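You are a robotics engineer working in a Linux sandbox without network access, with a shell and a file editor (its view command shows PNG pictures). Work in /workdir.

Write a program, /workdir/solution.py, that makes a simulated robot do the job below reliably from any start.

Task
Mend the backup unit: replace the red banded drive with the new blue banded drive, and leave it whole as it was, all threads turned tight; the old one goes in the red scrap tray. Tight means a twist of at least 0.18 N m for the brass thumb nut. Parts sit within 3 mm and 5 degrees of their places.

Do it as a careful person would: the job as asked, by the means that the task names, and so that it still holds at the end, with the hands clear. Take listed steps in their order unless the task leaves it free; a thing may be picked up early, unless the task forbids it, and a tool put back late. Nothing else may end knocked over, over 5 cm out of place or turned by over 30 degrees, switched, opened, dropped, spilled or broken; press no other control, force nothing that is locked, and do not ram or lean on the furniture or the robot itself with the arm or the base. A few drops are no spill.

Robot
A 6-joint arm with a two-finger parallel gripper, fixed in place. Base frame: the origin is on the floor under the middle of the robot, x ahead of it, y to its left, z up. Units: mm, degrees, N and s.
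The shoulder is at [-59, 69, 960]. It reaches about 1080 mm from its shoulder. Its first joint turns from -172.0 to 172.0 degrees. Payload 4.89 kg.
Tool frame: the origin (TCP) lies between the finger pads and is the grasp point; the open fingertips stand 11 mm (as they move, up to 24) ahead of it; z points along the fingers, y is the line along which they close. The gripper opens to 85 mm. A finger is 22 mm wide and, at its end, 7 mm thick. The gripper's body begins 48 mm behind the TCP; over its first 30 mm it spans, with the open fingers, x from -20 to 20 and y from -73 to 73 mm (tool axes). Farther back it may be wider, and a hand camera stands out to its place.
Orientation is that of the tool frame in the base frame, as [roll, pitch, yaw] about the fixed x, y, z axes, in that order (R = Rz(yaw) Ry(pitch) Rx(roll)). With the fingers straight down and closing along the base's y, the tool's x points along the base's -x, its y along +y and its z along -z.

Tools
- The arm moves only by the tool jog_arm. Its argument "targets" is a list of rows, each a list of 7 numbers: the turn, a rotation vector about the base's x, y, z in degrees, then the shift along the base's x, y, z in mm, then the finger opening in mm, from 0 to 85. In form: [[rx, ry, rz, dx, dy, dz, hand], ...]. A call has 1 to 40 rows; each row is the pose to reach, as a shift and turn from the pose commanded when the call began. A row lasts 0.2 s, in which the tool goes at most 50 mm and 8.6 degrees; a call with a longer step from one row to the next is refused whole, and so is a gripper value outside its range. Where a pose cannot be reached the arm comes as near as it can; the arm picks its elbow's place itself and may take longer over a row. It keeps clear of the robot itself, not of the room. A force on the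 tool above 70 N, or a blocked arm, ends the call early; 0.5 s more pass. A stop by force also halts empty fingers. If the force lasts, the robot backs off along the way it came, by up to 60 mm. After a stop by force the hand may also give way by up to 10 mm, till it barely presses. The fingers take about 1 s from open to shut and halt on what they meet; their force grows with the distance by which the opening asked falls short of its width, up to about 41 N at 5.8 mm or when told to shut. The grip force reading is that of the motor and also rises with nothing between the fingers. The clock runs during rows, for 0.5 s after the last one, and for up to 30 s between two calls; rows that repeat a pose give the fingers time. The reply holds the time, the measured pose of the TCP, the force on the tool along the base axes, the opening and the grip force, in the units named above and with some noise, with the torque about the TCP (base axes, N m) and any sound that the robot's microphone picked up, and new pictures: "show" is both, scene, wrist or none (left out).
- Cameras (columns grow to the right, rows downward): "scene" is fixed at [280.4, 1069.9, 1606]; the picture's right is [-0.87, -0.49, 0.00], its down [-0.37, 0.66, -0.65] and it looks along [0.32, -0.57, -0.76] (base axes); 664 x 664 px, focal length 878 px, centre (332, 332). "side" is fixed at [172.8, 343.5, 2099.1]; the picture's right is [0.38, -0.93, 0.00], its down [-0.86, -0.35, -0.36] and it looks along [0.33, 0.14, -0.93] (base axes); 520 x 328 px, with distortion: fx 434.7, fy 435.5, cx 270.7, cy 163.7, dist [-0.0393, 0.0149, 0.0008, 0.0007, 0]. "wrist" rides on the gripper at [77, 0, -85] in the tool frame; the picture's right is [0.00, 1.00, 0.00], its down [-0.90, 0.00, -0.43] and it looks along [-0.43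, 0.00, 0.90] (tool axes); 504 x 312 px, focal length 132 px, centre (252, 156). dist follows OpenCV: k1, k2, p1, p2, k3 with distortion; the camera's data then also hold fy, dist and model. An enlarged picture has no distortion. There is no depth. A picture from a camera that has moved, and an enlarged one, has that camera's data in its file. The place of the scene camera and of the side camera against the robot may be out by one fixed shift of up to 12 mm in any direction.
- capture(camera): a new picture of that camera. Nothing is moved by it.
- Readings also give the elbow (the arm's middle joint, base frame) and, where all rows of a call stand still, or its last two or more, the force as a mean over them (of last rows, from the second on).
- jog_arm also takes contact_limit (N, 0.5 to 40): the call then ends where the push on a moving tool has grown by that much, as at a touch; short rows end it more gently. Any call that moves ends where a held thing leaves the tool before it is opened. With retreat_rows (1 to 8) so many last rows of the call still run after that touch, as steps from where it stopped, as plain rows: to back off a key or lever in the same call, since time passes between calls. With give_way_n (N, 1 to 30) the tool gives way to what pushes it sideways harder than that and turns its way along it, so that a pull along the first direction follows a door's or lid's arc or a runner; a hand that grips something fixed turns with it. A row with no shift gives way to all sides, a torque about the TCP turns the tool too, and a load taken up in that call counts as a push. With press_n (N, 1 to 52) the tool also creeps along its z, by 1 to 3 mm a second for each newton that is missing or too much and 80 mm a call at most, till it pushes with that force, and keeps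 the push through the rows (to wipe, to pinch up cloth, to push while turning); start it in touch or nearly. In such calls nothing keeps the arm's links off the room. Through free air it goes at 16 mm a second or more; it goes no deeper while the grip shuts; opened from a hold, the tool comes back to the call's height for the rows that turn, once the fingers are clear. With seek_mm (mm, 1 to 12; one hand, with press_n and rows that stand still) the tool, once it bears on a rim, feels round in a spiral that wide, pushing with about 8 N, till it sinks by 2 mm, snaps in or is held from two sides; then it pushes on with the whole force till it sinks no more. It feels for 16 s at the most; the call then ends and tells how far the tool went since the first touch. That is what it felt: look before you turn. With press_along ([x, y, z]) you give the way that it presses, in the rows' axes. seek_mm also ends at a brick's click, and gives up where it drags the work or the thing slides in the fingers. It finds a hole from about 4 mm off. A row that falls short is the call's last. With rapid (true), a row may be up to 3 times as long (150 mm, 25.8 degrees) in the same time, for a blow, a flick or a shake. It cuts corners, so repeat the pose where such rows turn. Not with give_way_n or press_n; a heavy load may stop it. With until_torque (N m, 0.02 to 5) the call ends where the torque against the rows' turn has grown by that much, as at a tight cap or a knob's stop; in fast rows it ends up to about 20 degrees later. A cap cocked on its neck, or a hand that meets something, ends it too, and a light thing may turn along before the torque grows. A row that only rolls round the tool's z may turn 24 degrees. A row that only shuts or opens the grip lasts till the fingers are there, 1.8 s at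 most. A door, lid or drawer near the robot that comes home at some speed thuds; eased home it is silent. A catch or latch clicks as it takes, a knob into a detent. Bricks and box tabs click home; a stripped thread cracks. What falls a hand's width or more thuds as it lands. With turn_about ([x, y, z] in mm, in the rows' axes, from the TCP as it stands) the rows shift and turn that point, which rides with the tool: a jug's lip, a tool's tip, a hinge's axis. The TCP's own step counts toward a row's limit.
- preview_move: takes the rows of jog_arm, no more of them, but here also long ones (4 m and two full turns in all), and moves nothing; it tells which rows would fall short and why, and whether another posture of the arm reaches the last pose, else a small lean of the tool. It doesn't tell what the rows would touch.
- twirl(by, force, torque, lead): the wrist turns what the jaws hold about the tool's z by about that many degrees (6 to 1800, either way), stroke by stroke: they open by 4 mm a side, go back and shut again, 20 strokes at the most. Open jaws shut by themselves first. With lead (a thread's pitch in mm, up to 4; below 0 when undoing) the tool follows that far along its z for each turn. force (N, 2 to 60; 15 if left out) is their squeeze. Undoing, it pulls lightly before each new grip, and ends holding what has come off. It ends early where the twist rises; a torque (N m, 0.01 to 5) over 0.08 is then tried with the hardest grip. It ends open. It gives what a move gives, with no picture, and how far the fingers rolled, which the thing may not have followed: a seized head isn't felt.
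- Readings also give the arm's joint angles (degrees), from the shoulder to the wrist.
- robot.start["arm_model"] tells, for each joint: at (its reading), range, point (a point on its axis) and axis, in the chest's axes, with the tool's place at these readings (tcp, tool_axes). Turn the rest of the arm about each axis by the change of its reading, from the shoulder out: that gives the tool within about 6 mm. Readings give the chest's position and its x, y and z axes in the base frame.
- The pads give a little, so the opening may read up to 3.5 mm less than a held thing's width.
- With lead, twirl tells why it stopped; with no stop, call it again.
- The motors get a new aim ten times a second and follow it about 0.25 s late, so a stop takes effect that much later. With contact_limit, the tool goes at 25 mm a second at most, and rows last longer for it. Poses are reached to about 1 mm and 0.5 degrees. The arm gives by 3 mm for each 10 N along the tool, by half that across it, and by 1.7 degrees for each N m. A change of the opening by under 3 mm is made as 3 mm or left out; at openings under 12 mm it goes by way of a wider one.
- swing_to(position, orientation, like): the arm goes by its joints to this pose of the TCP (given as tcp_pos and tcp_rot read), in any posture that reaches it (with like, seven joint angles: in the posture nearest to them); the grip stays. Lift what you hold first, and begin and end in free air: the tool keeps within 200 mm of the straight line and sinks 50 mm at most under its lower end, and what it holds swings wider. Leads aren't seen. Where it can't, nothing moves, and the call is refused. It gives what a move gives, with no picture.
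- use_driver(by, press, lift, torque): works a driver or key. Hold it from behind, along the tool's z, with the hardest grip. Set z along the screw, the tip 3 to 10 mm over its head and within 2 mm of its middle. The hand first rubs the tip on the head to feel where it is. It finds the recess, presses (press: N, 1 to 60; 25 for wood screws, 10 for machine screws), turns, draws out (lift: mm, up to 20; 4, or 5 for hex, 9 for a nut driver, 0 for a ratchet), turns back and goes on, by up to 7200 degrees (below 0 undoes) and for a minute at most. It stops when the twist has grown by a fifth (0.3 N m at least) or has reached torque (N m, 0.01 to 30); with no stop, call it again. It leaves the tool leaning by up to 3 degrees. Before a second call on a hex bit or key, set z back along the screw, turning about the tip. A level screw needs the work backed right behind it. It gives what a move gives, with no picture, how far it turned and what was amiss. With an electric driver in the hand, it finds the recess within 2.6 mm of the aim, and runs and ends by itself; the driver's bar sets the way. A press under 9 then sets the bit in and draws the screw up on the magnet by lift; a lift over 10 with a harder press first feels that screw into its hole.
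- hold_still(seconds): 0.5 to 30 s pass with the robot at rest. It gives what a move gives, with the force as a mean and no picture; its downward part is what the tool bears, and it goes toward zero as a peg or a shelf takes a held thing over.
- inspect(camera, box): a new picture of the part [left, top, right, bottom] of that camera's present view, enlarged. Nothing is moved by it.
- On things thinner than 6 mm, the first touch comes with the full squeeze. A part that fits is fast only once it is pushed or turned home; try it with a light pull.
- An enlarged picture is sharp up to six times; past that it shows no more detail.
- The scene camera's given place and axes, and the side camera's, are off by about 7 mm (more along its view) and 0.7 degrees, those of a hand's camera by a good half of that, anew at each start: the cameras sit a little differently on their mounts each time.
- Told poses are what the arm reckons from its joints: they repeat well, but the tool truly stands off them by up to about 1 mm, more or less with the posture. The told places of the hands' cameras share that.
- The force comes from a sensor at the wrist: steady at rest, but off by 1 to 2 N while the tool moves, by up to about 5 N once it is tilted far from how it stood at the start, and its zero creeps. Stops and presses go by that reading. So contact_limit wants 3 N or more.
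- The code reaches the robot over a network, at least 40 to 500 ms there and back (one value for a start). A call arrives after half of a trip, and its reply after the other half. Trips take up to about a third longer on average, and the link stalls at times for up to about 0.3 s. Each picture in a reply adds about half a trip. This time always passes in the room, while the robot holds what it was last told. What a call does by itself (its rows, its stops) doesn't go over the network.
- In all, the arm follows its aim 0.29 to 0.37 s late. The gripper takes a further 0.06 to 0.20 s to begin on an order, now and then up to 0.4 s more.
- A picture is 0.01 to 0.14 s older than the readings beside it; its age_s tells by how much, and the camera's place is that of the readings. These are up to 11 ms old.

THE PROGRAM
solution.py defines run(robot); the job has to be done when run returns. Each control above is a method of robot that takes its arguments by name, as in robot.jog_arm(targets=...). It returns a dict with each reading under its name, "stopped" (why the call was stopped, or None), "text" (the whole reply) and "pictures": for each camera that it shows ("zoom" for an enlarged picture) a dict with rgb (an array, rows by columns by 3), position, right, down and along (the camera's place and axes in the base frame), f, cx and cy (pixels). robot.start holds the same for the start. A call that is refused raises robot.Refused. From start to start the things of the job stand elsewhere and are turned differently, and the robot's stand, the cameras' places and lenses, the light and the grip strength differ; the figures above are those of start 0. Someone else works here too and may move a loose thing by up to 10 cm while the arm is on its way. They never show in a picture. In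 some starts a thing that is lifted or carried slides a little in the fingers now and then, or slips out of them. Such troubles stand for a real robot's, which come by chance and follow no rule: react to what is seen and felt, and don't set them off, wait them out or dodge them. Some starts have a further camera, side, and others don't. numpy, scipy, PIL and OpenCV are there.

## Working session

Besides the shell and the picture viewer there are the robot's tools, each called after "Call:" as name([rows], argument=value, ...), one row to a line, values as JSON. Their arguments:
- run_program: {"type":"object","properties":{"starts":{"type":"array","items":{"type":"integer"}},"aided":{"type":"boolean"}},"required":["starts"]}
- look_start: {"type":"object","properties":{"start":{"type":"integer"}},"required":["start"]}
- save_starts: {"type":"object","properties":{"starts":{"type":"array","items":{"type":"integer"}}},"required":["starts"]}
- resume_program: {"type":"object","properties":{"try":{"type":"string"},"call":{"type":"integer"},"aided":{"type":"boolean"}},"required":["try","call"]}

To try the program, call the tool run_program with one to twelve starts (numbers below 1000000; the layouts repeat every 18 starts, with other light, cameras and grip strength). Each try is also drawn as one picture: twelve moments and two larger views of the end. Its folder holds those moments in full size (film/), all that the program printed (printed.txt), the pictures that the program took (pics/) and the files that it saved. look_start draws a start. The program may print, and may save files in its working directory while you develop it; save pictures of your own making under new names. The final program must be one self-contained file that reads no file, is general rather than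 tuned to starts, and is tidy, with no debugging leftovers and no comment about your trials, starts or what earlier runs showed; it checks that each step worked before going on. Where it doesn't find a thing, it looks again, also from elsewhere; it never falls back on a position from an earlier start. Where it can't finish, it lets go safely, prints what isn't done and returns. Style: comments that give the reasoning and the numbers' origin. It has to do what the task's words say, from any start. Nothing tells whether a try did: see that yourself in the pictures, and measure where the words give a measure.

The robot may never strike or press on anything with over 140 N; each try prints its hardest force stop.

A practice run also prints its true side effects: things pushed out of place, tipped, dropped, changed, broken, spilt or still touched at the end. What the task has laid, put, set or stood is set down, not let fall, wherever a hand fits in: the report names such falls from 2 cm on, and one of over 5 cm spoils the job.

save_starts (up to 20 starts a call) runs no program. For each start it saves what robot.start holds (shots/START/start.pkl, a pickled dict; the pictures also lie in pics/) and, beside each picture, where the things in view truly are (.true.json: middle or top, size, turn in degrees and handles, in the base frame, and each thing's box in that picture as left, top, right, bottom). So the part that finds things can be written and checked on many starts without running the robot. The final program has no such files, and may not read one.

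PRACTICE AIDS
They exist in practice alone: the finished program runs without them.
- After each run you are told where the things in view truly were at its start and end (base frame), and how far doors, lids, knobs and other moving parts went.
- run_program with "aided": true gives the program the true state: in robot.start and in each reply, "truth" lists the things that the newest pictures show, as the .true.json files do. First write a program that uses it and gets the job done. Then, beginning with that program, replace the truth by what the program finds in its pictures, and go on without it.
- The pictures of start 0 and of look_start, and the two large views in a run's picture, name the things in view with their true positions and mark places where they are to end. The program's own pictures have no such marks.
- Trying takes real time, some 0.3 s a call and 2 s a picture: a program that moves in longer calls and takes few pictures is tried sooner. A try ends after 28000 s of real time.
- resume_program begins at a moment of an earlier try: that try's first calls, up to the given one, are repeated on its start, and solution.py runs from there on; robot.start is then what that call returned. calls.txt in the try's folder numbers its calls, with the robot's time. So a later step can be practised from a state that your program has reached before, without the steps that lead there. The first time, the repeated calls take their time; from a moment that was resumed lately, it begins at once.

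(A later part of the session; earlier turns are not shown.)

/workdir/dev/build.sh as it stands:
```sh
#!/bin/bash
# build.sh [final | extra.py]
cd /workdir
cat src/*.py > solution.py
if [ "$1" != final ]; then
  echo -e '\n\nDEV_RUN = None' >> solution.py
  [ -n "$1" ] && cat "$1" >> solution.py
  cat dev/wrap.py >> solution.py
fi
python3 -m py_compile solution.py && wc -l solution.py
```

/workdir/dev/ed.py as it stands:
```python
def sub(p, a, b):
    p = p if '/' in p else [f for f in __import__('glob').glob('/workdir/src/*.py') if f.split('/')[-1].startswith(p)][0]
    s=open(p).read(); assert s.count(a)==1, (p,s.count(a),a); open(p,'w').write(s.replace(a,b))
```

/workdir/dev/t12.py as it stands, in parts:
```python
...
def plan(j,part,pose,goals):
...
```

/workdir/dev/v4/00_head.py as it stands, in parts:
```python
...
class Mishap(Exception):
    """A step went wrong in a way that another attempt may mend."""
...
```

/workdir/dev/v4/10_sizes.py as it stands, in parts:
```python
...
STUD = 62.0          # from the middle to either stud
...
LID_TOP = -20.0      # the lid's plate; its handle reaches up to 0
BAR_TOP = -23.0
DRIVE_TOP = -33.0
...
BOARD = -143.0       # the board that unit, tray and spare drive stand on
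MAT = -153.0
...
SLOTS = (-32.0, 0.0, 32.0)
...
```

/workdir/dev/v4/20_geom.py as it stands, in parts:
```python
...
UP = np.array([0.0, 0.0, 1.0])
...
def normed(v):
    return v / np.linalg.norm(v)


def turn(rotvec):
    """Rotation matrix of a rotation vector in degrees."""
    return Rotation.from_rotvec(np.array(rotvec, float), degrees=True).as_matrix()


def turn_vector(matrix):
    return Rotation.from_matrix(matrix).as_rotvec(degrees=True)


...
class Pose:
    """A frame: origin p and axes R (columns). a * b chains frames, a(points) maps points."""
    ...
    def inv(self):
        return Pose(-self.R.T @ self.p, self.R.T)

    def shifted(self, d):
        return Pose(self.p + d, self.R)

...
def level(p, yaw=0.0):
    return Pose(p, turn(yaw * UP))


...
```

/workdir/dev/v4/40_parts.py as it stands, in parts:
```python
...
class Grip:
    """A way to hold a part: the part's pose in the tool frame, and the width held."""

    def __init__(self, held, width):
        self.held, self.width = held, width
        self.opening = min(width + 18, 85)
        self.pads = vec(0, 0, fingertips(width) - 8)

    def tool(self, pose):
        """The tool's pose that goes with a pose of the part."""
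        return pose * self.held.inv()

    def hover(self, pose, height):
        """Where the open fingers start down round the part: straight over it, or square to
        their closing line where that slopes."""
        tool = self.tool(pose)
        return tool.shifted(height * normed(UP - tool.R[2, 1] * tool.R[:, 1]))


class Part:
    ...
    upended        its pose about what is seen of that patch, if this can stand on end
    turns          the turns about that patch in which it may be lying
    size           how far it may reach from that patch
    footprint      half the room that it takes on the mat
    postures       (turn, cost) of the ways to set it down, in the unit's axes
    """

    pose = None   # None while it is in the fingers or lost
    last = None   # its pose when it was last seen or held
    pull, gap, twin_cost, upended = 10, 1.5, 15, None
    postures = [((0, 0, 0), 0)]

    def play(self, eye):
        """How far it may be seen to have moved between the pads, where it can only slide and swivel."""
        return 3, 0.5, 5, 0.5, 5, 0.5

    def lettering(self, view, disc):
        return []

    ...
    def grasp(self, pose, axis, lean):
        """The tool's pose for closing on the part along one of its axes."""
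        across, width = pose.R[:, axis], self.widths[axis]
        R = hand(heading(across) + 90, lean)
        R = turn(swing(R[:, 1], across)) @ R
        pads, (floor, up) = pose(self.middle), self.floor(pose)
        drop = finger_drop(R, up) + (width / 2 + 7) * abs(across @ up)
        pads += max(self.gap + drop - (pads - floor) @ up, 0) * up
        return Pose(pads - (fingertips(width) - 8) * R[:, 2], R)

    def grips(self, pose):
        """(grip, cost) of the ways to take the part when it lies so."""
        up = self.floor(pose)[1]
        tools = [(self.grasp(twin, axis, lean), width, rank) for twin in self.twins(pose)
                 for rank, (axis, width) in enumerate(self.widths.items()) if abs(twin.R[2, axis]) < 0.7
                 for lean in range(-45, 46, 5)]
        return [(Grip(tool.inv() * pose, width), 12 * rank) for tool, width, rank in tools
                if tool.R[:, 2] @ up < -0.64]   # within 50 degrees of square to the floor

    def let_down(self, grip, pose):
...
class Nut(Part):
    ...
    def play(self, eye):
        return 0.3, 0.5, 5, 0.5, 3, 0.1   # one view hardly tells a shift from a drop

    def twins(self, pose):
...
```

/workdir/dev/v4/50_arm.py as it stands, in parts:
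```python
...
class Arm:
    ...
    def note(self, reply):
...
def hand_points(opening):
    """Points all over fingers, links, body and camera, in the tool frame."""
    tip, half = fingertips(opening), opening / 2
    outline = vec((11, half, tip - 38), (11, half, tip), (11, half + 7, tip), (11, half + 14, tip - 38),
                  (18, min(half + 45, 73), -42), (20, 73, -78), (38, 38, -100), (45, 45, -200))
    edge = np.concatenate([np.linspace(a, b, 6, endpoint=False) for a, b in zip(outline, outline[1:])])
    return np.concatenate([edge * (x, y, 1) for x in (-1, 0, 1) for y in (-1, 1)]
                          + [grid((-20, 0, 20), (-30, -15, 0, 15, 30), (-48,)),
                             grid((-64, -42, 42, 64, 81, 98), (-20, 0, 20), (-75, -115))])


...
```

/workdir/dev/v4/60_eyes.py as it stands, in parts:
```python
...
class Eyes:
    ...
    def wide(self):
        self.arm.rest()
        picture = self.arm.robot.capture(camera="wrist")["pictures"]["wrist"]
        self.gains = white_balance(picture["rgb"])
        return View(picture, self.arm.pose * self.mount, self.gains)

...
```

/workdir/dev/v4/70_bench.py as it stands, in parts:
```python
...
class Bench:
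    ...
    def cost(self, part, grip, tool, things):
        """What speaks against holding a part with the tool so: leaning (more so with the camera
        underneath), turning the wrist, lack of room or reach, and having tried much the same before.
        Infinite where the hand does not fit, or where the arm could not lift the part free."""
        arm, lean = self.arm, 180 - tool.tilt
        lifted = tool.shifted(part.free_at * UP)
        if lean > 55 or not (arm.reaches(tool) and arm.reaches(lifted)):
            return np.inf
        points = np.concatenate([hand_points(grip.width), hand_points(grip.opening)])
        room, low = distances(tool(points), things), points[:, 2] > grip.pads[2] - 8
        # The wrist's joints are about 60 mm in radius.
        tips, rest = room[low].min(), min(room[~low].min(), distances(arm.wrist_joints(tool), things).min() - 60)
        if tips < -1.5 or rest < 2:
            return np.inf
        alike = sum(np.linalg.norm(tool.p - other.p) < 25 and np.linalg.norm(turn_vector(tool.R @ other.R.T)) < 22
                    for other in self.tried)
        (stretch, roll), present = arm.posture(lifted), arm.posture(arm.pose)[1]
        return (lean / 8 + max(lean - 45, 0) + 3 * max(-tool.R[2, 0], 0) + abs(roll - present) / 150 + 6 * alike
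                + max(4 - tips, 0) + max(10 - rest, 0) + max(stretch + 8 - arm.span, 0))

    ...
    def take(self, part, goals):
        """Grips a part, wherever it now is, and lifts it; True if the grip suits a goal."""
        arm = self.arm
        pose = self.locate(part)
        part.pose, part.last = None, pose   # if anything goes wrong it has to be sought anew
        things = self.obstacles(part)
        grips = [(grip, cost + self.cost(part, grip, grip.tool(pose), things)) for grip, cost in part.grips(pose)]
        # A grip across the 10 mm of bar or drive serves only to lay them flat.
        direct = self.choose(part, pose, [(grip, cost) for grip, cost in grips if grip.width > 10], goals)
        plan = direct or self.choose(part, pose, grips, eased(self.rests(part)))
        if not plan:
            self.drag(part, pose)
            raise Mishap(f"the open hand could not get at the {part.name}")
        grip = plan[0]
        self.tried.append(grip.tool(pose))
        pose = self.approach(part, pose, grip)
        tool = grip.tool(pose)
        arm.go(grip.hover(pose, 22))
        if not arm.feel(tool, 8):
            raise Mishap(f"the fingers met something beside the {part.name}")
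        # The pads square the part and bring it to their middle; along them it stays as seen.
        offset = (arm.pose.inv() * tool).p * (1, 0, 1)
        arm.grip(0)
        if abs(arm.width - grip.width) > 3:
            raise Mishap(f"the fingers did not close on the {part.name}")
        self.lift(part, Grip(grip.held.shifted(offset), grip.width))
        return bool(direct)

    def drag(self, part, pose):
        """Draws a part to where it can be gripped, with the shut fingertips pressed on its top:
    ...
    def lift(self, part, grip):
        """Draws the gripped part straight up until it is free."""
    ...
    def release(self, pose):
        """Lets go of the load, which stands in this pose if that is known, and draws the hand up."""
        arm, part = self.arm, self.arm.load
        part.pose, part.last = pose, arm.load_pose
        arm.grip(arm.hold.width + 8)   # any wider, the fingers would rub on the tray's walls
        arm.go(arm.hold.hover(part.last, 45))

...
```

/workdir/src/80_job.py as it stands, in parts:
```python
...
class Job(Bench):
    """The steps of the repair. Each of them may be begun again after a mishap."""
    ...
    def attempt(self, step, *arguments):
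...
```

```bash
cd /workdir; python3 - <<'E'
exec(open('/workdir/dev/ed.py').read())
sub('40','''    """A way to hold a part: the part's pose in the tool frame, and the width held."""

    def __init__(self, held, width):
        self.held, self.width = held, width
        self.opening = min(width + 18, 85)
''','''    """A way to hold a part: the part's pose in the tool frame, the width held, and how much
    wider the fingers are opened. Over 8 mm wider they would rub on the tray's walls."""

    def __init__(self, held, width, spare=8):
        self.held, self.width = held, width
        self.opening = min(width + spare, 85)
''')
sub('40','''        pads += max(self.gap + drop - (pads - floor) @ up, 0) * up
''','''        # A part on its edge is to be rolled, and must then reach the floor before the fingers do.
        gap = self.gap if width > 10 else 9
        pads += max(gap + drop - (pads - floor) @ up, 0) * up
''')
sub('40','''        """(grip, cost) of the ways to take the part when it lies so."""
''','''        """(grip, cost) of the ways to take the part when it lies so; best with the fingers wide."""
''')
sub('40','''        return [(Grip(tool.inv() * pose, width), 12 * rank) for tool, width, rank in tools
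                if tool.R[:, 2] @ up < -0.64]   # within 50 degrees of square to the floor
''','''        return [(Grip(tool.inv() * pose, width, spare), 12 * rank + cost)
                for tool, width, rank in tools for spare, cost in ((18, 0), (9, 3))
                if tool.R[:, 2] @ up < -0.64]   # within 50 degrees of square to the floor
''')
sub('40','''    last = None   # its pose when it was last seen or held
''','''    last = None   # its pose when it was last seen or held
    misses = 0    # how often in a row the hand has reached for it in vain
''')
sub('50','''[edge * (x, y, 1) for x in (-1, 0, 1) for y in (-1, 1)]''','''[edge * (x, y, 1) for x in (-1, -0.5, 0, 0.5, 1) for y in (-1, 1)]''')
sub('70','''        alike = sum(np.linalg.norm(tool.p - other.p) < 25 and np.linalg.norm(turn_vector(tool.R @ other.R.T)) < 22
                    for other in self.tried)
''','''        # Axes within 22 degrees count as the same: the closing line alone, and all three.
        cosines = [np.sum(tool.R * other.R, 0) for other in self.tried if np.linalg.norm(tool.p - other.p) < 25]
        alike = sum(3 * (abs(c[1]) > 0.93) + 5 * (c.min() > 0.93) for c in cosines)
''')
sub('70','''abs(roll - present) / 150 + 6 * alike
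                + max(4 - tips, 0) + max(10 - rest, 0)''','''abs(roll - present) / 150 + alike
                + max(4 - tips, 0) + 3 * max(-tips, 0) + max(10 - rest, 0)''')
sub('70','''        if not plan:
            self.drag(part, pose)
            raise Mishap(f"the open hand could not get at the {part.name}")
        grip = plan[0]
''','''        if not plan or part.misses == 3:
            part.misses = 0
            self.drag(part, pose)
            raise Mishap(f"the open hand could not get at the {part.name}")
        grip = plan[0]
        part.misses += 1
''')
sub('70','''        self.lift(part, Grip(grip.held.shifted(offset), grip.width))
''','''        part.misses = 0
        self.lift(part, Grip(grip.held.shifted(offset), grip.width))
''')
sub('70','''        arm.grip(arm.hold.width + 8)   # any wider, the fingers would rub on the tray's walls
''','''        arm.grip(arm.hold.opening)
''')
E
grep -n 'Grip(' src/*; cat > dev/res.py <<'E'

def res_job(robot, start, unit, mount):
    r = robot._r; now = r.start
    st = pickle.load(open(f'/workdir/shots/{start}/start.pkl', 'rb'))
    robot.start = st
    j = Job(robot); j.arm.note(now); j.arm.opening = j.arm.width if j.arm.width > 3 else 0
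    j.unit = U = level(unit[:3], unit[3]); j.eyes.mount = j.eyes.told * Pose(mount[:3], turn(mount[3:]))
    j.tray.pose = j.tray.last = level(U([-205, 0, BOARD + 26]), 90); j.stand = level(U([170, 0, BOARD + 100]), 90)
    for d, x in zip(j.fitted, SLOTS): d.pose = U * Pose([x, 0, DRIVE_TOP])
    near = np.sign(U.inv()(j.arm.base)[0])
    for p, xy in zip((j.nuts[0], j.nuts[1], j.lid, j.bar, j.old, j.new), ((132, 205), (-132, 205), (275 * near, 215), (0, 250), (0, 150), (0, 150))): j.spots[p] = U([*xy, MAT])
    return j
E
ls shots | tr '\n' ' '; grep -n '< calibrate' runs/026_start4/log.txt | tail -1; sed -n 410,418p runs/026_start15/calls.txt | cut -c1-100
```

```text
src/40_parts.py:183:        return [(Grip(tool.inv() * pose, width, spare), 12 * rank + cost)
src/60_eyes.py:178:            arm.hold = Grip(arm.pose.inv() * frame * pose, arm.hold.width)
src/70_bench.py:200:        self.lift(part, Grip(grip.held.shifted(offset), grip.width))
src/70_bench.py:207:        grips, shut = part.grips(pose)[::4], Grip(Pose(), 0)
src/75_wrench.py:56:            grip = Grip(self.tool(self.low, self.height).inv() * Pose(self.top + THREAD * UP), self.nut.widths[1])
0 1 10 11 12 13 14 15 16 17 2 3 4 5 6 7 8 9 34:   < calibrate [564.9 704.1 893.6] yaw 89.9 tilt 0.0 miss 0.16 mount [5.7 2.6 1.8] rv[ 0.2  0.1 -0.2]
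410 780.0 s jog_arm
411 781.4 s jog_arm
412 782.8 s jog_arm
413 784.1 s jog_arm
414 785.5 s jog_arm
415 786.7 s jog_arm
416 787.9 s jog_arm
417 790.3 s jog_arm
418 791.4 s hold_still
```

```bash
cd /workdir; sed -i 's/part.grips(pose)\[::4\]/part.grips(pose)[::7]/' src/70_bench.py; time python3 dev/t29.py 4 2>&1 | cut -c1-220
cat > /tmp/y.py <<'E'
def t(robot):
    j = res_job(robot, 15, (614.8, 654.2, 893.5, 90.1), (-1, 1.1, -6.1, 0.8, -0.3, 0.1))
    j.bar.last = j.unit * Pose([0, 245, MAT + 9])
    j.attempt(j.refit, j.bar, BAR_TOP, 10)
DEV_RUN = t
E
cat dev/res.py /tmp/y.py > /tmp/x.py; dev/build.sh /tmp/x.py
```

```text
nut-up {'D': 20}
nut-down {'RD': 14, 'RRD': 6}
nut-side {'RD': 8, 'D': 12}
nut-cone {'D': 18, 'RD': 2}
bar-flat {'D': 18, 'dD': 2}
bar-side {'RD': 19, 'dRD': 1}
bar-lean {'dD': 11, 'D': 9}
red-flat {'D': 20}
red-edge {'RD': 18, 'dRD': 2}
red-lean {'D': 5, 'dD': 15}
blue-flat {'RD': 9, 'D': 11}
blue-edge {'RD': 20}
blue-lean {'RD': 13, 'D': 3, 'dD': 4}
2021 solution.py
real	5m59.684s
user	11m23.299s
sys	0m23.127s
```

Call:
resume_program(try="026_start15", call=415, aided=true)

```text
start 15: the program ran to its end; ended at 893 s after 68 calls; force stops 0; side effects: none; picture: runs/027_start15/film.png
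truly, at the start (base frame, mm): silver unit lid middle [615.0, 654.0, 859.0], turned -90.0 degrees; blue banded drive middle [615.0, 824.0, 800.0], turned -90.0 degrees; brass thumb nut middle [615.0, 716.0, 883.0], turned -90.0 degrees; brass thumb nut middle [615.0, 592.0, 883.0], turned -90.0 degrees; red scrap tray top [615.0, 449.0, 754.0], turned 90.0 degrees
truly, at the end (base frame, mm): yellow clamp bar middle [615.0, 654.0, 865.0], turned -90.0 degrees; silver unit lid middle [399.0, 378.0, 774.0], turned -90.0 degrees; blue banded drive middle [615.0, 686.0, 810.0], turned -90.0 degrees; blue banded drive middle [615.0, 654.0, 810.0], turned -90.0 degrees; blue banded drive middle [615.0, 622.0, 810.0], turned -90.0 degrees; brass thumb nut middle [411.0, 775.0, 753.0], turned 180.0 degrees; brass thumb nut middle [411.0, 522.0, 753.0], turned 89.0 degrees; red banded drive middle [616.0, 451.0, 759.0], turned -110.0 degrees; red scrap tray top [615.0, 449.0, 754.0], turned 90.0 degrees; backup unit middle [615.0, 654.0, 817.0], turned -90.0 degrees; repair parts board middle [670.0, 654.0, 760.0], turned -90.0 degrees; red scrap tray middle [615.0, 449.0, 763.0], turned -90.0 degrees; backup unit leaflet middle [962.0, 703.0, 873.0], turned -88.0 degrees
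```

```bash
cd /workdir; cut -c1-175 runs/027_start15/log.txt | sed -n 8,50p
```

```text
  #6 t793.5 [ 384.6  733.5 1003.1] [-179.9, -0.3, -180.0] F [ 0.4 -0.8 -0.3] Mz 0.00 w 0.0  
> examine clamp bar []
  #9 t796.5 [419.8 699.4 933.9] [-179.8, 0.2, -179.5] F [ 0.6 -0.2  0.1] Mz 0.00 w 0.0  
  #12 t799.5 [452.8 609.1 933.2] [179.7, -0.1, -180.0] F [ 0.  -0.2  0.1] Mz 0.01 w 0.0  
    ident1 share 0.86 moved [  4.6  -1.4 -12.7] rv[ 0.3 90.   0.1] -> [376.1 652.7 749.5] yaw 89.9 tilt 90.0  (4.3s)
   < examine [376.1 652.7 749.5] yaw 89.9 tilt 90.0 TRUE [371.0, 653.0, 749.0] y-90.0 t90
   < choose None
   < choose w10 goal [368.3 653.8 758.9] yaw 90.1 tilt 45.0 tool 45@-90
  #15 t810.2 [370.7 653.3 932.9] [-179.8, 0.2, -90.1] F [ 0.9 -1.1 -0.4] Mz 0.01 w 28.1  
  #16 t811.8 [371.6 652.6 845.3] [-179.9, 0.0, -90.2] F [ 0.2 -0.4  0.1] Mz 0.01 w 28.1  
    fit2 share 0.97 moved [-0.3  0.8 -0.3] rv[-0.  0.  0.] -> [375.8 653.5 749.2] yaw 89.9 tilt 90.0  (0.1s)
   < confirm [375.8 653.5 749.2] yaw 89.9 tilt 90.0 TRUE [371.0, 653.0, 749.0] y-90.0 t90
  #19 t816.0 [370.9 653.  798. ] [-179.9, 0.0, -90.2] F [ 0.2 -1.   0. ] Mz 0.01 w 28.1  
    fit3 share 1.00 moved [ 0.2 -0.6 -0.4] rv[-0.   0.   0.1] -> [376.  652.9 748.8] yaw 89.9 tilt 90.0  (0.1s)
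   < confirm [376.  652.9 748.8] yaw 89.9 tilt 90.0 TRUE [371.0, 653.0, 749.0] y-90.0 t90
  #22 t818.6 [370.7 653.2 795.2] [-179.9, 0.0, -90.2] F [ 0.3 -0.8  0.3] Mz 0.01 w 28.1  
  #23 t820.4 [371.1 653.3 772.8] [179.5, -0.2, -89.8] F [ 0.5 -0.2  0. ] Mz 0.02 w 28.1  
  #24 t822.0 [371.1 653.3 772.8] [179.5, -0.2, -89.8] F [ 0.5 -0.2  0.1] Mz 0.01 w 9.9  
> lift clamp bar []
  #25 t824.2 [370.9 653.3 803. ] [179.5, -0.2, -89.8] F [ 0.6 -0.4 -0.5] Mz 0.00 w 9.9  
    fit4 share 0.93 moved [ 0.5  0.1 -0.9] rv[-0.1 -0.5  0.1] -> [ 0.2 -4.9 -8.8] yaw 0.1 tilt 89.9  (0.2s)
   < in_hand held [-0.2 -4.9 24.8] rv[   0.6  127.2 -127. ] at [375.7 653.4 778.1] yaw 90.3 tilt 90.4 TRUE [371.0, 653.0, 779.0] y-90.0 t90
> park clamp bar []
> bring clamp bar [0.0]
   < choose w10 goal [368.3 653.8 753.9] yaw 90.1 tilt 45.0 tool 45@-90
  #28 t828.2 [347.1 653.1 786.1] [-134.9, -0.2, -90.1] F [-0.5 -0.7 -2.8] Mz 0.15 w 9.9  
  #29 t829.4 [347.6 653.9 779.6] [-135.0, -0.2, -90.6] F [-0.2 -0.6 -2.6] Mz 0.14 w 9.9  
> touch_down clamp bar []
  #30 t831.6 [347.6 653.8 768.1] [-135.0, -0.2, -90.6] F [-0.6 -0.3 -1.5] Mz 0.13 w 9.9 stopped in row 7: the force on the tool  
   < touch_down 0.09
> release clamp bar []
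  #31 t832.8 [347.6 653.8 768.1] [-135.0, -0.2, -90.6] F [-0.6 -0.4 -2.1] Mz 0.11 w 17.9  
  #32 t834.2 [315.7 654.  799.2] [-134.9, -0.2, -90.6] F [-0.5 -0.4 -2.5] Mz 0.10 w 17.9  
> take clamp bar []
> search clamp bar []
  #33 t836.0 [315.7 654.  936.1] [-135.0, -0.2, -90.6] F [-0.4 -0.9 -2.2] Mz 0.16 w 17.9  
  #34 t839.5 [ 383.8  574.3 1003.5] [179.9, 0.3, -179.9] F [0.3 0.1 0.1] Mz 0.01 w 17.9  
  #37 t842.7 [ 383.   733.3 1003.2] [-180.0, -0.3, -179.9] F [ 0.2 -0.4 -0.6] Mz 0.01 w 17.9  
> examine clamp bar []
  #40 t845.7 [382.9 670.8 933.8] [179.9, -0.2, -179.9] F [ 0.4 -0.6  0.2] Mz 0.01 w 17.9  
  #43 t848.7 [473.1 638.6 933.3] [-179.8, 0.2, -179.9] F [ 0.3 -0.6 -0.4] Mz 0.01 w 17.9  
    ident5 share 1.00 moved [-0.7 -1.6 -4.3] rv[ 0. -0.  0.] -> [361.9 653.2 750.5] yaw -91.2 tilt 0.0  (4.7s)
   < examine [361.9 653.2 750.5] yaw -91.2 tilt 0.0 TRUE [362.0, 653.0, 745.0] y-91.0 t0
```

```bash
cd /workdir; cat > /tmp/y.py <<'E'
def t(robot):
    j = res_job(robot, 4, (564.9, 704.1, 893.6, 89.9), (5.7, 2.6, 1.8, 0.2, 0.1, -0.2))
    U = j.unit
    j.lid.pose, j.bar.pose = U.shifted(LID_TOP * UP), U.shifted(BAR_TOP * UP)
    j.nuts[1].pose = U * Pose([-STUD, 0, 0]); j.nuts[0].last = U * Pose([63, 27, 27])
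    j.attempt(j.remove_nut, j.nuts[0], STUD)
    j.attempt(j.refit_nut, j.nuts[0], STUD)
DEV_RUN = t
E
cat dev/res.py /tmp/y.py > /tmp/x.py; dev/build.sh /tmp/x.py
```

```text
2024 solution.py
```

Call:
resume_program(try="026_start4", call=92, aided=true)

```text
start 4: the program ran to its end; ended at 670 s after 221 calls; force stops 0; side effects: none; picture: runs/028_start4/film.png
truly, at the start (base frame, mm): silver unit lid middle [565.0, 704.0, 859.0], turned -90.0 degrees; blue banded drive middle [565.0, 874.0, 800.0], turned -90.0 degrees; brass thumb nut middle [565.0, 766.0, 883.0], turned -90.0 degrees; brass thumb nut middle [565.0, 642.0, 883.0], turned -90.0 degrees; red scrap tray top [565.0, 499.0, 754.0], turned 90.0 degrees
truly, at the end (base frame, mm): silver unit lid middle [565.0, 704.0, 859.0], turned -90.0 degrees; blue banded drive middle [565.0, 874.0, 800.0], turned -90.0 degrees; brass thumb nut middle [565.0, 766.0, 883.0], turned -160.0 degrees; brass thumb nut middle [565.0, 642.0, 883.0], turned -90.0 degrees; red scrap tray top [565.0, 499.0, 754.0], turned 90.0 degrees; backup unit middle [565.0, 704.0, 817.0], turned -90.0 degrees; repair parts board middle [620.0, 704.0, 760.0], turned -90.0 degrees; red scrap tray middle [565.0, 499.0, 763.0], turned -90.0 degrees; backup unit leaflet middle [899.0, 722.0, 873.0], turned -85.0 degrees; yellow cloth middle [597.0, 1149.0, 758.0], its own corners [[510.0, 1205.0, 743.0], [546.0, 1140.0, 740.0], [642.0, 1053.0, 741.0], [601.0, 1200.0, 741.0]], 22% lying open
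Trying again: the fingers met something beside the thumb nut.
Trying again: the fingers met something beside the thumb nut.
```

```bash
cd /workdir; grep -E '^(>|!!|   < (examine|choose|in_hand|nut_h))|stopped' runs/028_start4/log.txt | cut -c1-170 | head -70
```

```text
> remove_nut thumb nut [62.0]
> search thumb nut []
> examine thumb nut []
   < examine [537.  744.5 885.9] yaw 127.8 tilt 90.0 TRUE [545.0, 751.0, 886.0] y-52.0 t90 | [565.0, 642.0, 883.0] y-90.0 t0
> take thumb nut []
   < choose None
   < choose w26 goal [350.1 836.5 753.6] yaw 89.9 tilt 90.0 tool -5@180
  #21 t276.5 [544.2 749.6 910.4] [179.9, 4.7, -141.8] F [0.4 0.3 1.4] Mz 0.00 w 34.8 stopped in row 5: the force on the tool  
!! Mishap the fingers met something beside the thumb nut
> clear_hand  []
> remove_nut thumb nut [62.0]
> search thumb nut []
> examine thumb nut []
   < examine [537.5 744.3 886.4] yaw 128.0 tilt 90.0 TRUE [546.0, 750.0, 886.0] y-52.0 t90 | [565.0, 642.0, 883.0] y-90.0 t0
> take thumb nut []
   < choose None
   < choose w26 goal [350.1 836.5 753.6] yaw 89.9 tilt 90.0 tool -5@180
  #43 t307.3 [543.5 750.1 910.1] [-179.9, 5.1, -141.8] F [0.  0.3 1.3] Mz 0.01 w 34.8 stopped in row 5: the force on the tool  
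!! Mishap the fingers met something beside the thumb nut
> clear_hand  []
> remove_nut thumb nut [62.0]
> search thumb nut []
> examine thumb nut []
   < examine [538.3 744.2 884.7] yaw 127.7 tilt 90.0 TRUE [546.0, 750.0, 886.0] y-52.0 t90 | [565.0, 642.0, 883.0] y-90.0 t0
> take thumb nut []
   < choose None
   < choose w20 goal [350.1 836.5 753.6] yaw 89.9 tilt 90.0 tool 0@-90
> lift thumb nut []
   < in_hand held [-2.2  9.1 24.7] rv[ -2.1 126.1 126.4] at [533.4 749.4 898.1] yaw 127.5 tilt 90.0 TRUE [545.0, 749.0, 902.0] y-52.0 t90 | [565.0, 642.0, 883.0] y-90.0 t
> park thumb nut []
> bring thumb nut [0.0]
   < choose w20 goal [350.1 836.5 753.6] yaw 89.9 tilt 90.0 tool 2@-90
> touch_down thumb nut []
> release thumb nut []
> refit_nut thumb nut [62.0]
> take thumb nut []
   < choose w26 goal [565.  766.1 900. ] yaw -0.1 tilt 0.0 tool 45@90
> lift thumb nut []
   < in_hand held [ 8.9 -0.2 12.4] rv[107.8 107.8  33.1] at [350.5 829.  768.2] yaw 90.6 tilt 79.3 TRUE [359.0, 829.0, 769.0] y-90.0 t90 | [565.0, 642.0, 883.0] y-90.0 t0
> seat thumb nut [12.0]
> bring thumb nut [917.6]
   < choose w26 goal [565.  766.1 900. ] yaw -0.1 tilt 0.0 tool 34@90
   < in_hand held [ 9.7 -0.2 11.4] rv[107.2 107.2  34. ] at [565.7 766.2 918.7] yaw -0.1 tilt 1.3 TRUE [566.0, 764.0, 909.0] y-144.0 t11 | [565.0, 642.0, 883.0] y-90.0 t0
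> touch_down thumb nut []
  #95 t395.3 [565.5 751.1 909.2] [179.9, -35.2, 90.0] F [-0.8  1.5  1.3] Mz -0.08 w 25.6 stopped in row 4: the force on the tool  
  #96 t396.7 [565.5 751.1 909.2] [179.9, -35.2, 90.0] F [-0.7  1.7  1.8] Mz -0.07 w 25.6 stopped in row 3: the force on the tool  
   < in_hand held [ 9.6 -0.2 11.5] rv[106.4 106.4  35.1] at [565.3 765.6 905.4] yaw -0.1 tilt 1.2 TRUE [566.0, 764.0, 896.0] y-144.0 t10 | [565.0, 642.0, 883.0] y-90.0 t0
> work_in thumb nut []
   < in_hand held [ 9.8 -0.2 11.2] rv[106.3 106.4  35.2] at [563.4 766.7 913.3] yaw -0.6 tilt 1.2 TRUE [564.0, 765.0, 903.0] y-144.0 t10 | [565.0, 642.0, 883.0] y-90.0 t0
> touch_down thumb nut []
  #136 t440.2 [564.5 751.4 908.4] [179.9, -36.7, 90.0] F [-1.2  1.7  1.2] Mz -0.11 w 25.6 stopped in row 4: the force on the tool  
  #137 t441.7 [564.5 751.4 908.5] [179.9, -36.7, 90.0] F [-1.   1.5  1.1] Mz -0.10 w 25.6 stopped in row 3: the force on the tool  
   < in_hand held [ 9.7 -0.2 11.4] rv[105.5 105.6  36.2] at [564.3 766.  905.1] yaw -0.1 tilt 1.0 TRUE [565.0, 764.0, 896.0] y-143.0 t8 | [565.0, 642.0, 883.0] y-90.0 t0
> work_in thumb nut []
   < in_hand held [ 9.9 -0.2 11.2] rv[102.2 102.3  40.3] at [563.  765.7 913.2] yaw -0.4 tilt 6.6 TRUE [563.0, 764.0, 903.0] y-143.0 t9 | [565.0, 642.0, 883.0] y-90.0 t0
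> touch_down thumb nut []
  #176 t484.0 [564.6 751.6 900.8] [179.7, -43.3, 90.2] F [-1.6  1.5  2. ] Mz -0.12 w 25.6 stopped in row 6: the force on the tool  
> release thumb nut []
> nut_height thumb nut [62.0]
   < nut_height 5.22
> run_down  []
  #218 t664.6 [566.3 761.1 904.5] [180.0, 20.2, -69.6] F [-1.   0.7  0.6] Mz -0.21 w 26.0 stopped in row 4: the torque grew by the 
> nut_height thumb nut [62.0]
   < nut_height 0.0
```

```bash
cd /workdir; grep -E 'fit[0-9]+' runs/028_start4/log.txt | cut -c1-130 | tail -14; python3 - <<'E'
import cv2, numpy as np
ims=[cv2.imread(f'runs/028_start4/f{n:03d}_0.jpg') for n in (12,13,14,18)]
g=np.vstack([np.hstack(ims[:2]),np.hstack(ims[2:])])
cv2.imwrite('/tmp/a.png',cv2.resize(g,None,fx=1.3,fy=1.3))
E
```

```text
    fit6 share 0.75 moved [0.  0.1 0. ] rv[-0.  -0.   0.1] -> [538.2 744.7 885.1] yaw 128.1 tilt 90.0  (0.1s)
    fit8 share 0.61 moved [-0.9  0.6  1. ] rv[-0.  -0.  -0.1] -> [537.5 744.7 885.8] yaw 127.6 tilt 90.0  (0.1s)
    fit9 share 0.64 moved [ 0.1 -0.1  0.2] rv[-0.  -0.  -0.1] -> [537.6 744.7 886. ] yaw 127.5 tilt 90.0  (0.1s)
    fit10 share 0.72 moved [ 6.   0.1 -3.4] rv[-0.1 -2.  -0. ] -> [ 6.3  9.1 -6.6] yaw 0.1 tilt 90.1  (0.2s)
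    fit11 share 1.00 moved [-0.8 -7.8 -1. ] rv[0.  0.  0.5] -> [349.5 828.7 752.6] yaw 90.4 tilt 90.0  (0.1s)
    fit12 share 0.88 moved [ 0.2 -0.   0.4] rv[-0.   0.   0.2] -> [349.7 828.7 752.9] yaw 90.6 tilt 90.0  (0.1s)
    fit13 share 0.93 moved [ 0.7 -0.2 -0.1] rv[-0.  10.9 -0. ] -> [-8.5 -0.2 -4. ] yaw 90.0 tilt 79.3  (0.1s)
    fit14 share 0.92 moved [-0.1  0.   1.3] rv[-0. -1. -0.] -> [-5.7 -0.2  8.9] yaw 90.0 tilt 1.3  (0.1s)
    fit15 share 0.94 moved [-0.  -0.  -0.1] rv[-0.  -1.3 -0. ] -> [-5.5 -0.2  8.9] yaw 90.0 tilt 1.3  (0.2s)
    fit16 share 0.89 moved [-0.   0.   0.3] rv[-0.  -0.1 -0. ] -> [-5.5 -0.2  9.2] yaw 90.0 tilt 1.2  (0.1s)
    fit17 share 0.93 moved [ 0.  -0.  -0.2] rv[-0.  -1.2  0. ] -> [-5.2 -0.2  9.1] yaw 90.0 tilt 1.0  (0.1s)
    fit18 share 0.93 moved [-0.1  0.   0.3] rv[-0.  -5.2  0. ] -> [-5.3 -0.2  9.4] yaw 90.0 tilt 6.6  (0.2s)
    fit19 share 0.74 moved [-0.1  0.3  2.2] rv[0. 0. 0.] -> [564.9 766.4 898.8] yaw 89.9 tilt 0.0  (0.1s)
    fit20 share 0.93 moved [ 0.1 -0.  -3.8] rv[0. 0. 0.] -> [565.1 766.1 892.8] yaw 89.9 tilt 0.0  (0.1s)
```

View /tmp/a.png

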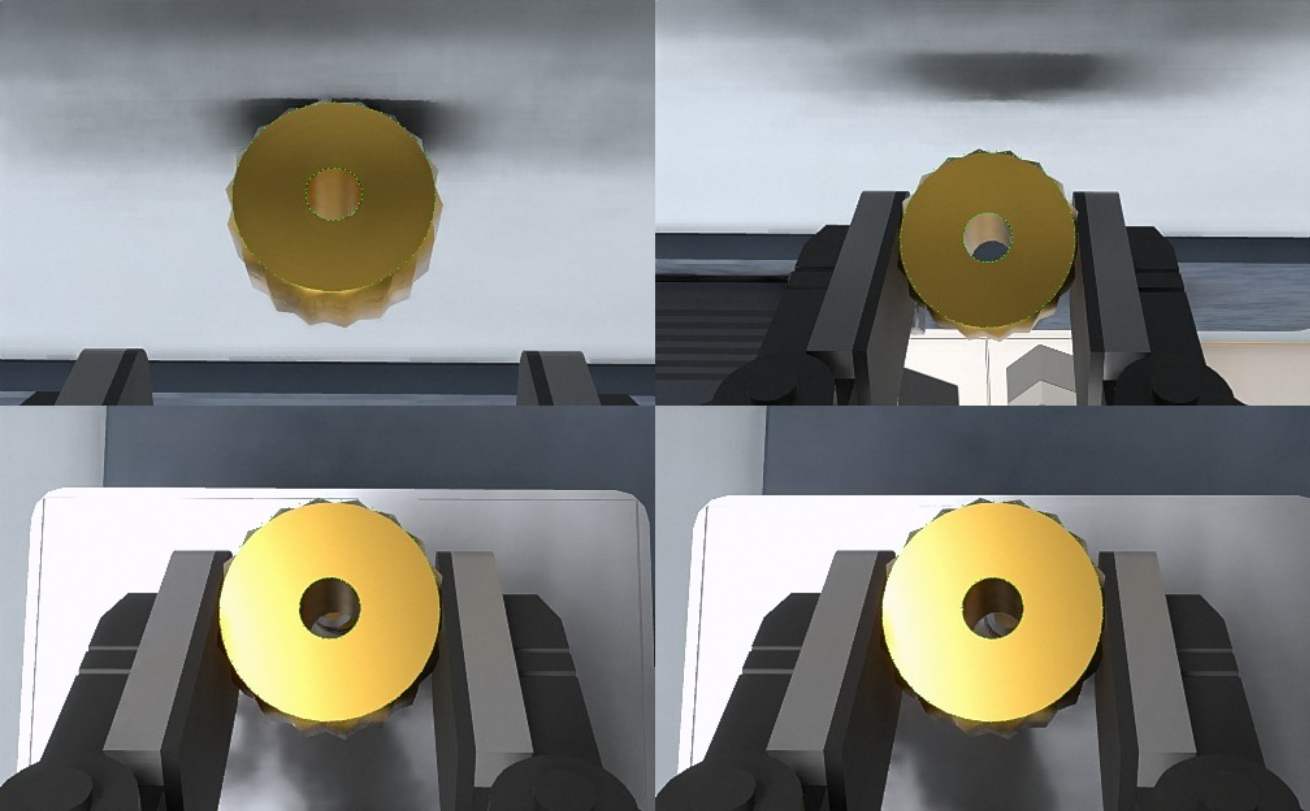

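```bash
cd /workdir; python3 - <<'E'
exec(open('/workdir/dev/ed.py').read())
sub('40','''        return 0.3, 0.5, 5, 0.5, 3, 0.1   # one view hardly tells a shift from a drop
''','''        # One view hardly tells a shift from a drop, and within 32 degrees of face on no swivel shows.
        return 0.3, 0.5, 5, 0.5, 3 * (abs(normed(eye - self.middle)[2]) < 0.85), 0.1
''')
E
cp -r src dev/v5; (echo "SEED = 3; CHANCE = dict(thumb=0.5, lid=0.7, clamp=0.5, red=0.6, blue=0.6)"; cat dev/drophook.py) > /tmp/x.py; dev/build.sh /tmp/x.py
```

```text
2039 solution.py
```

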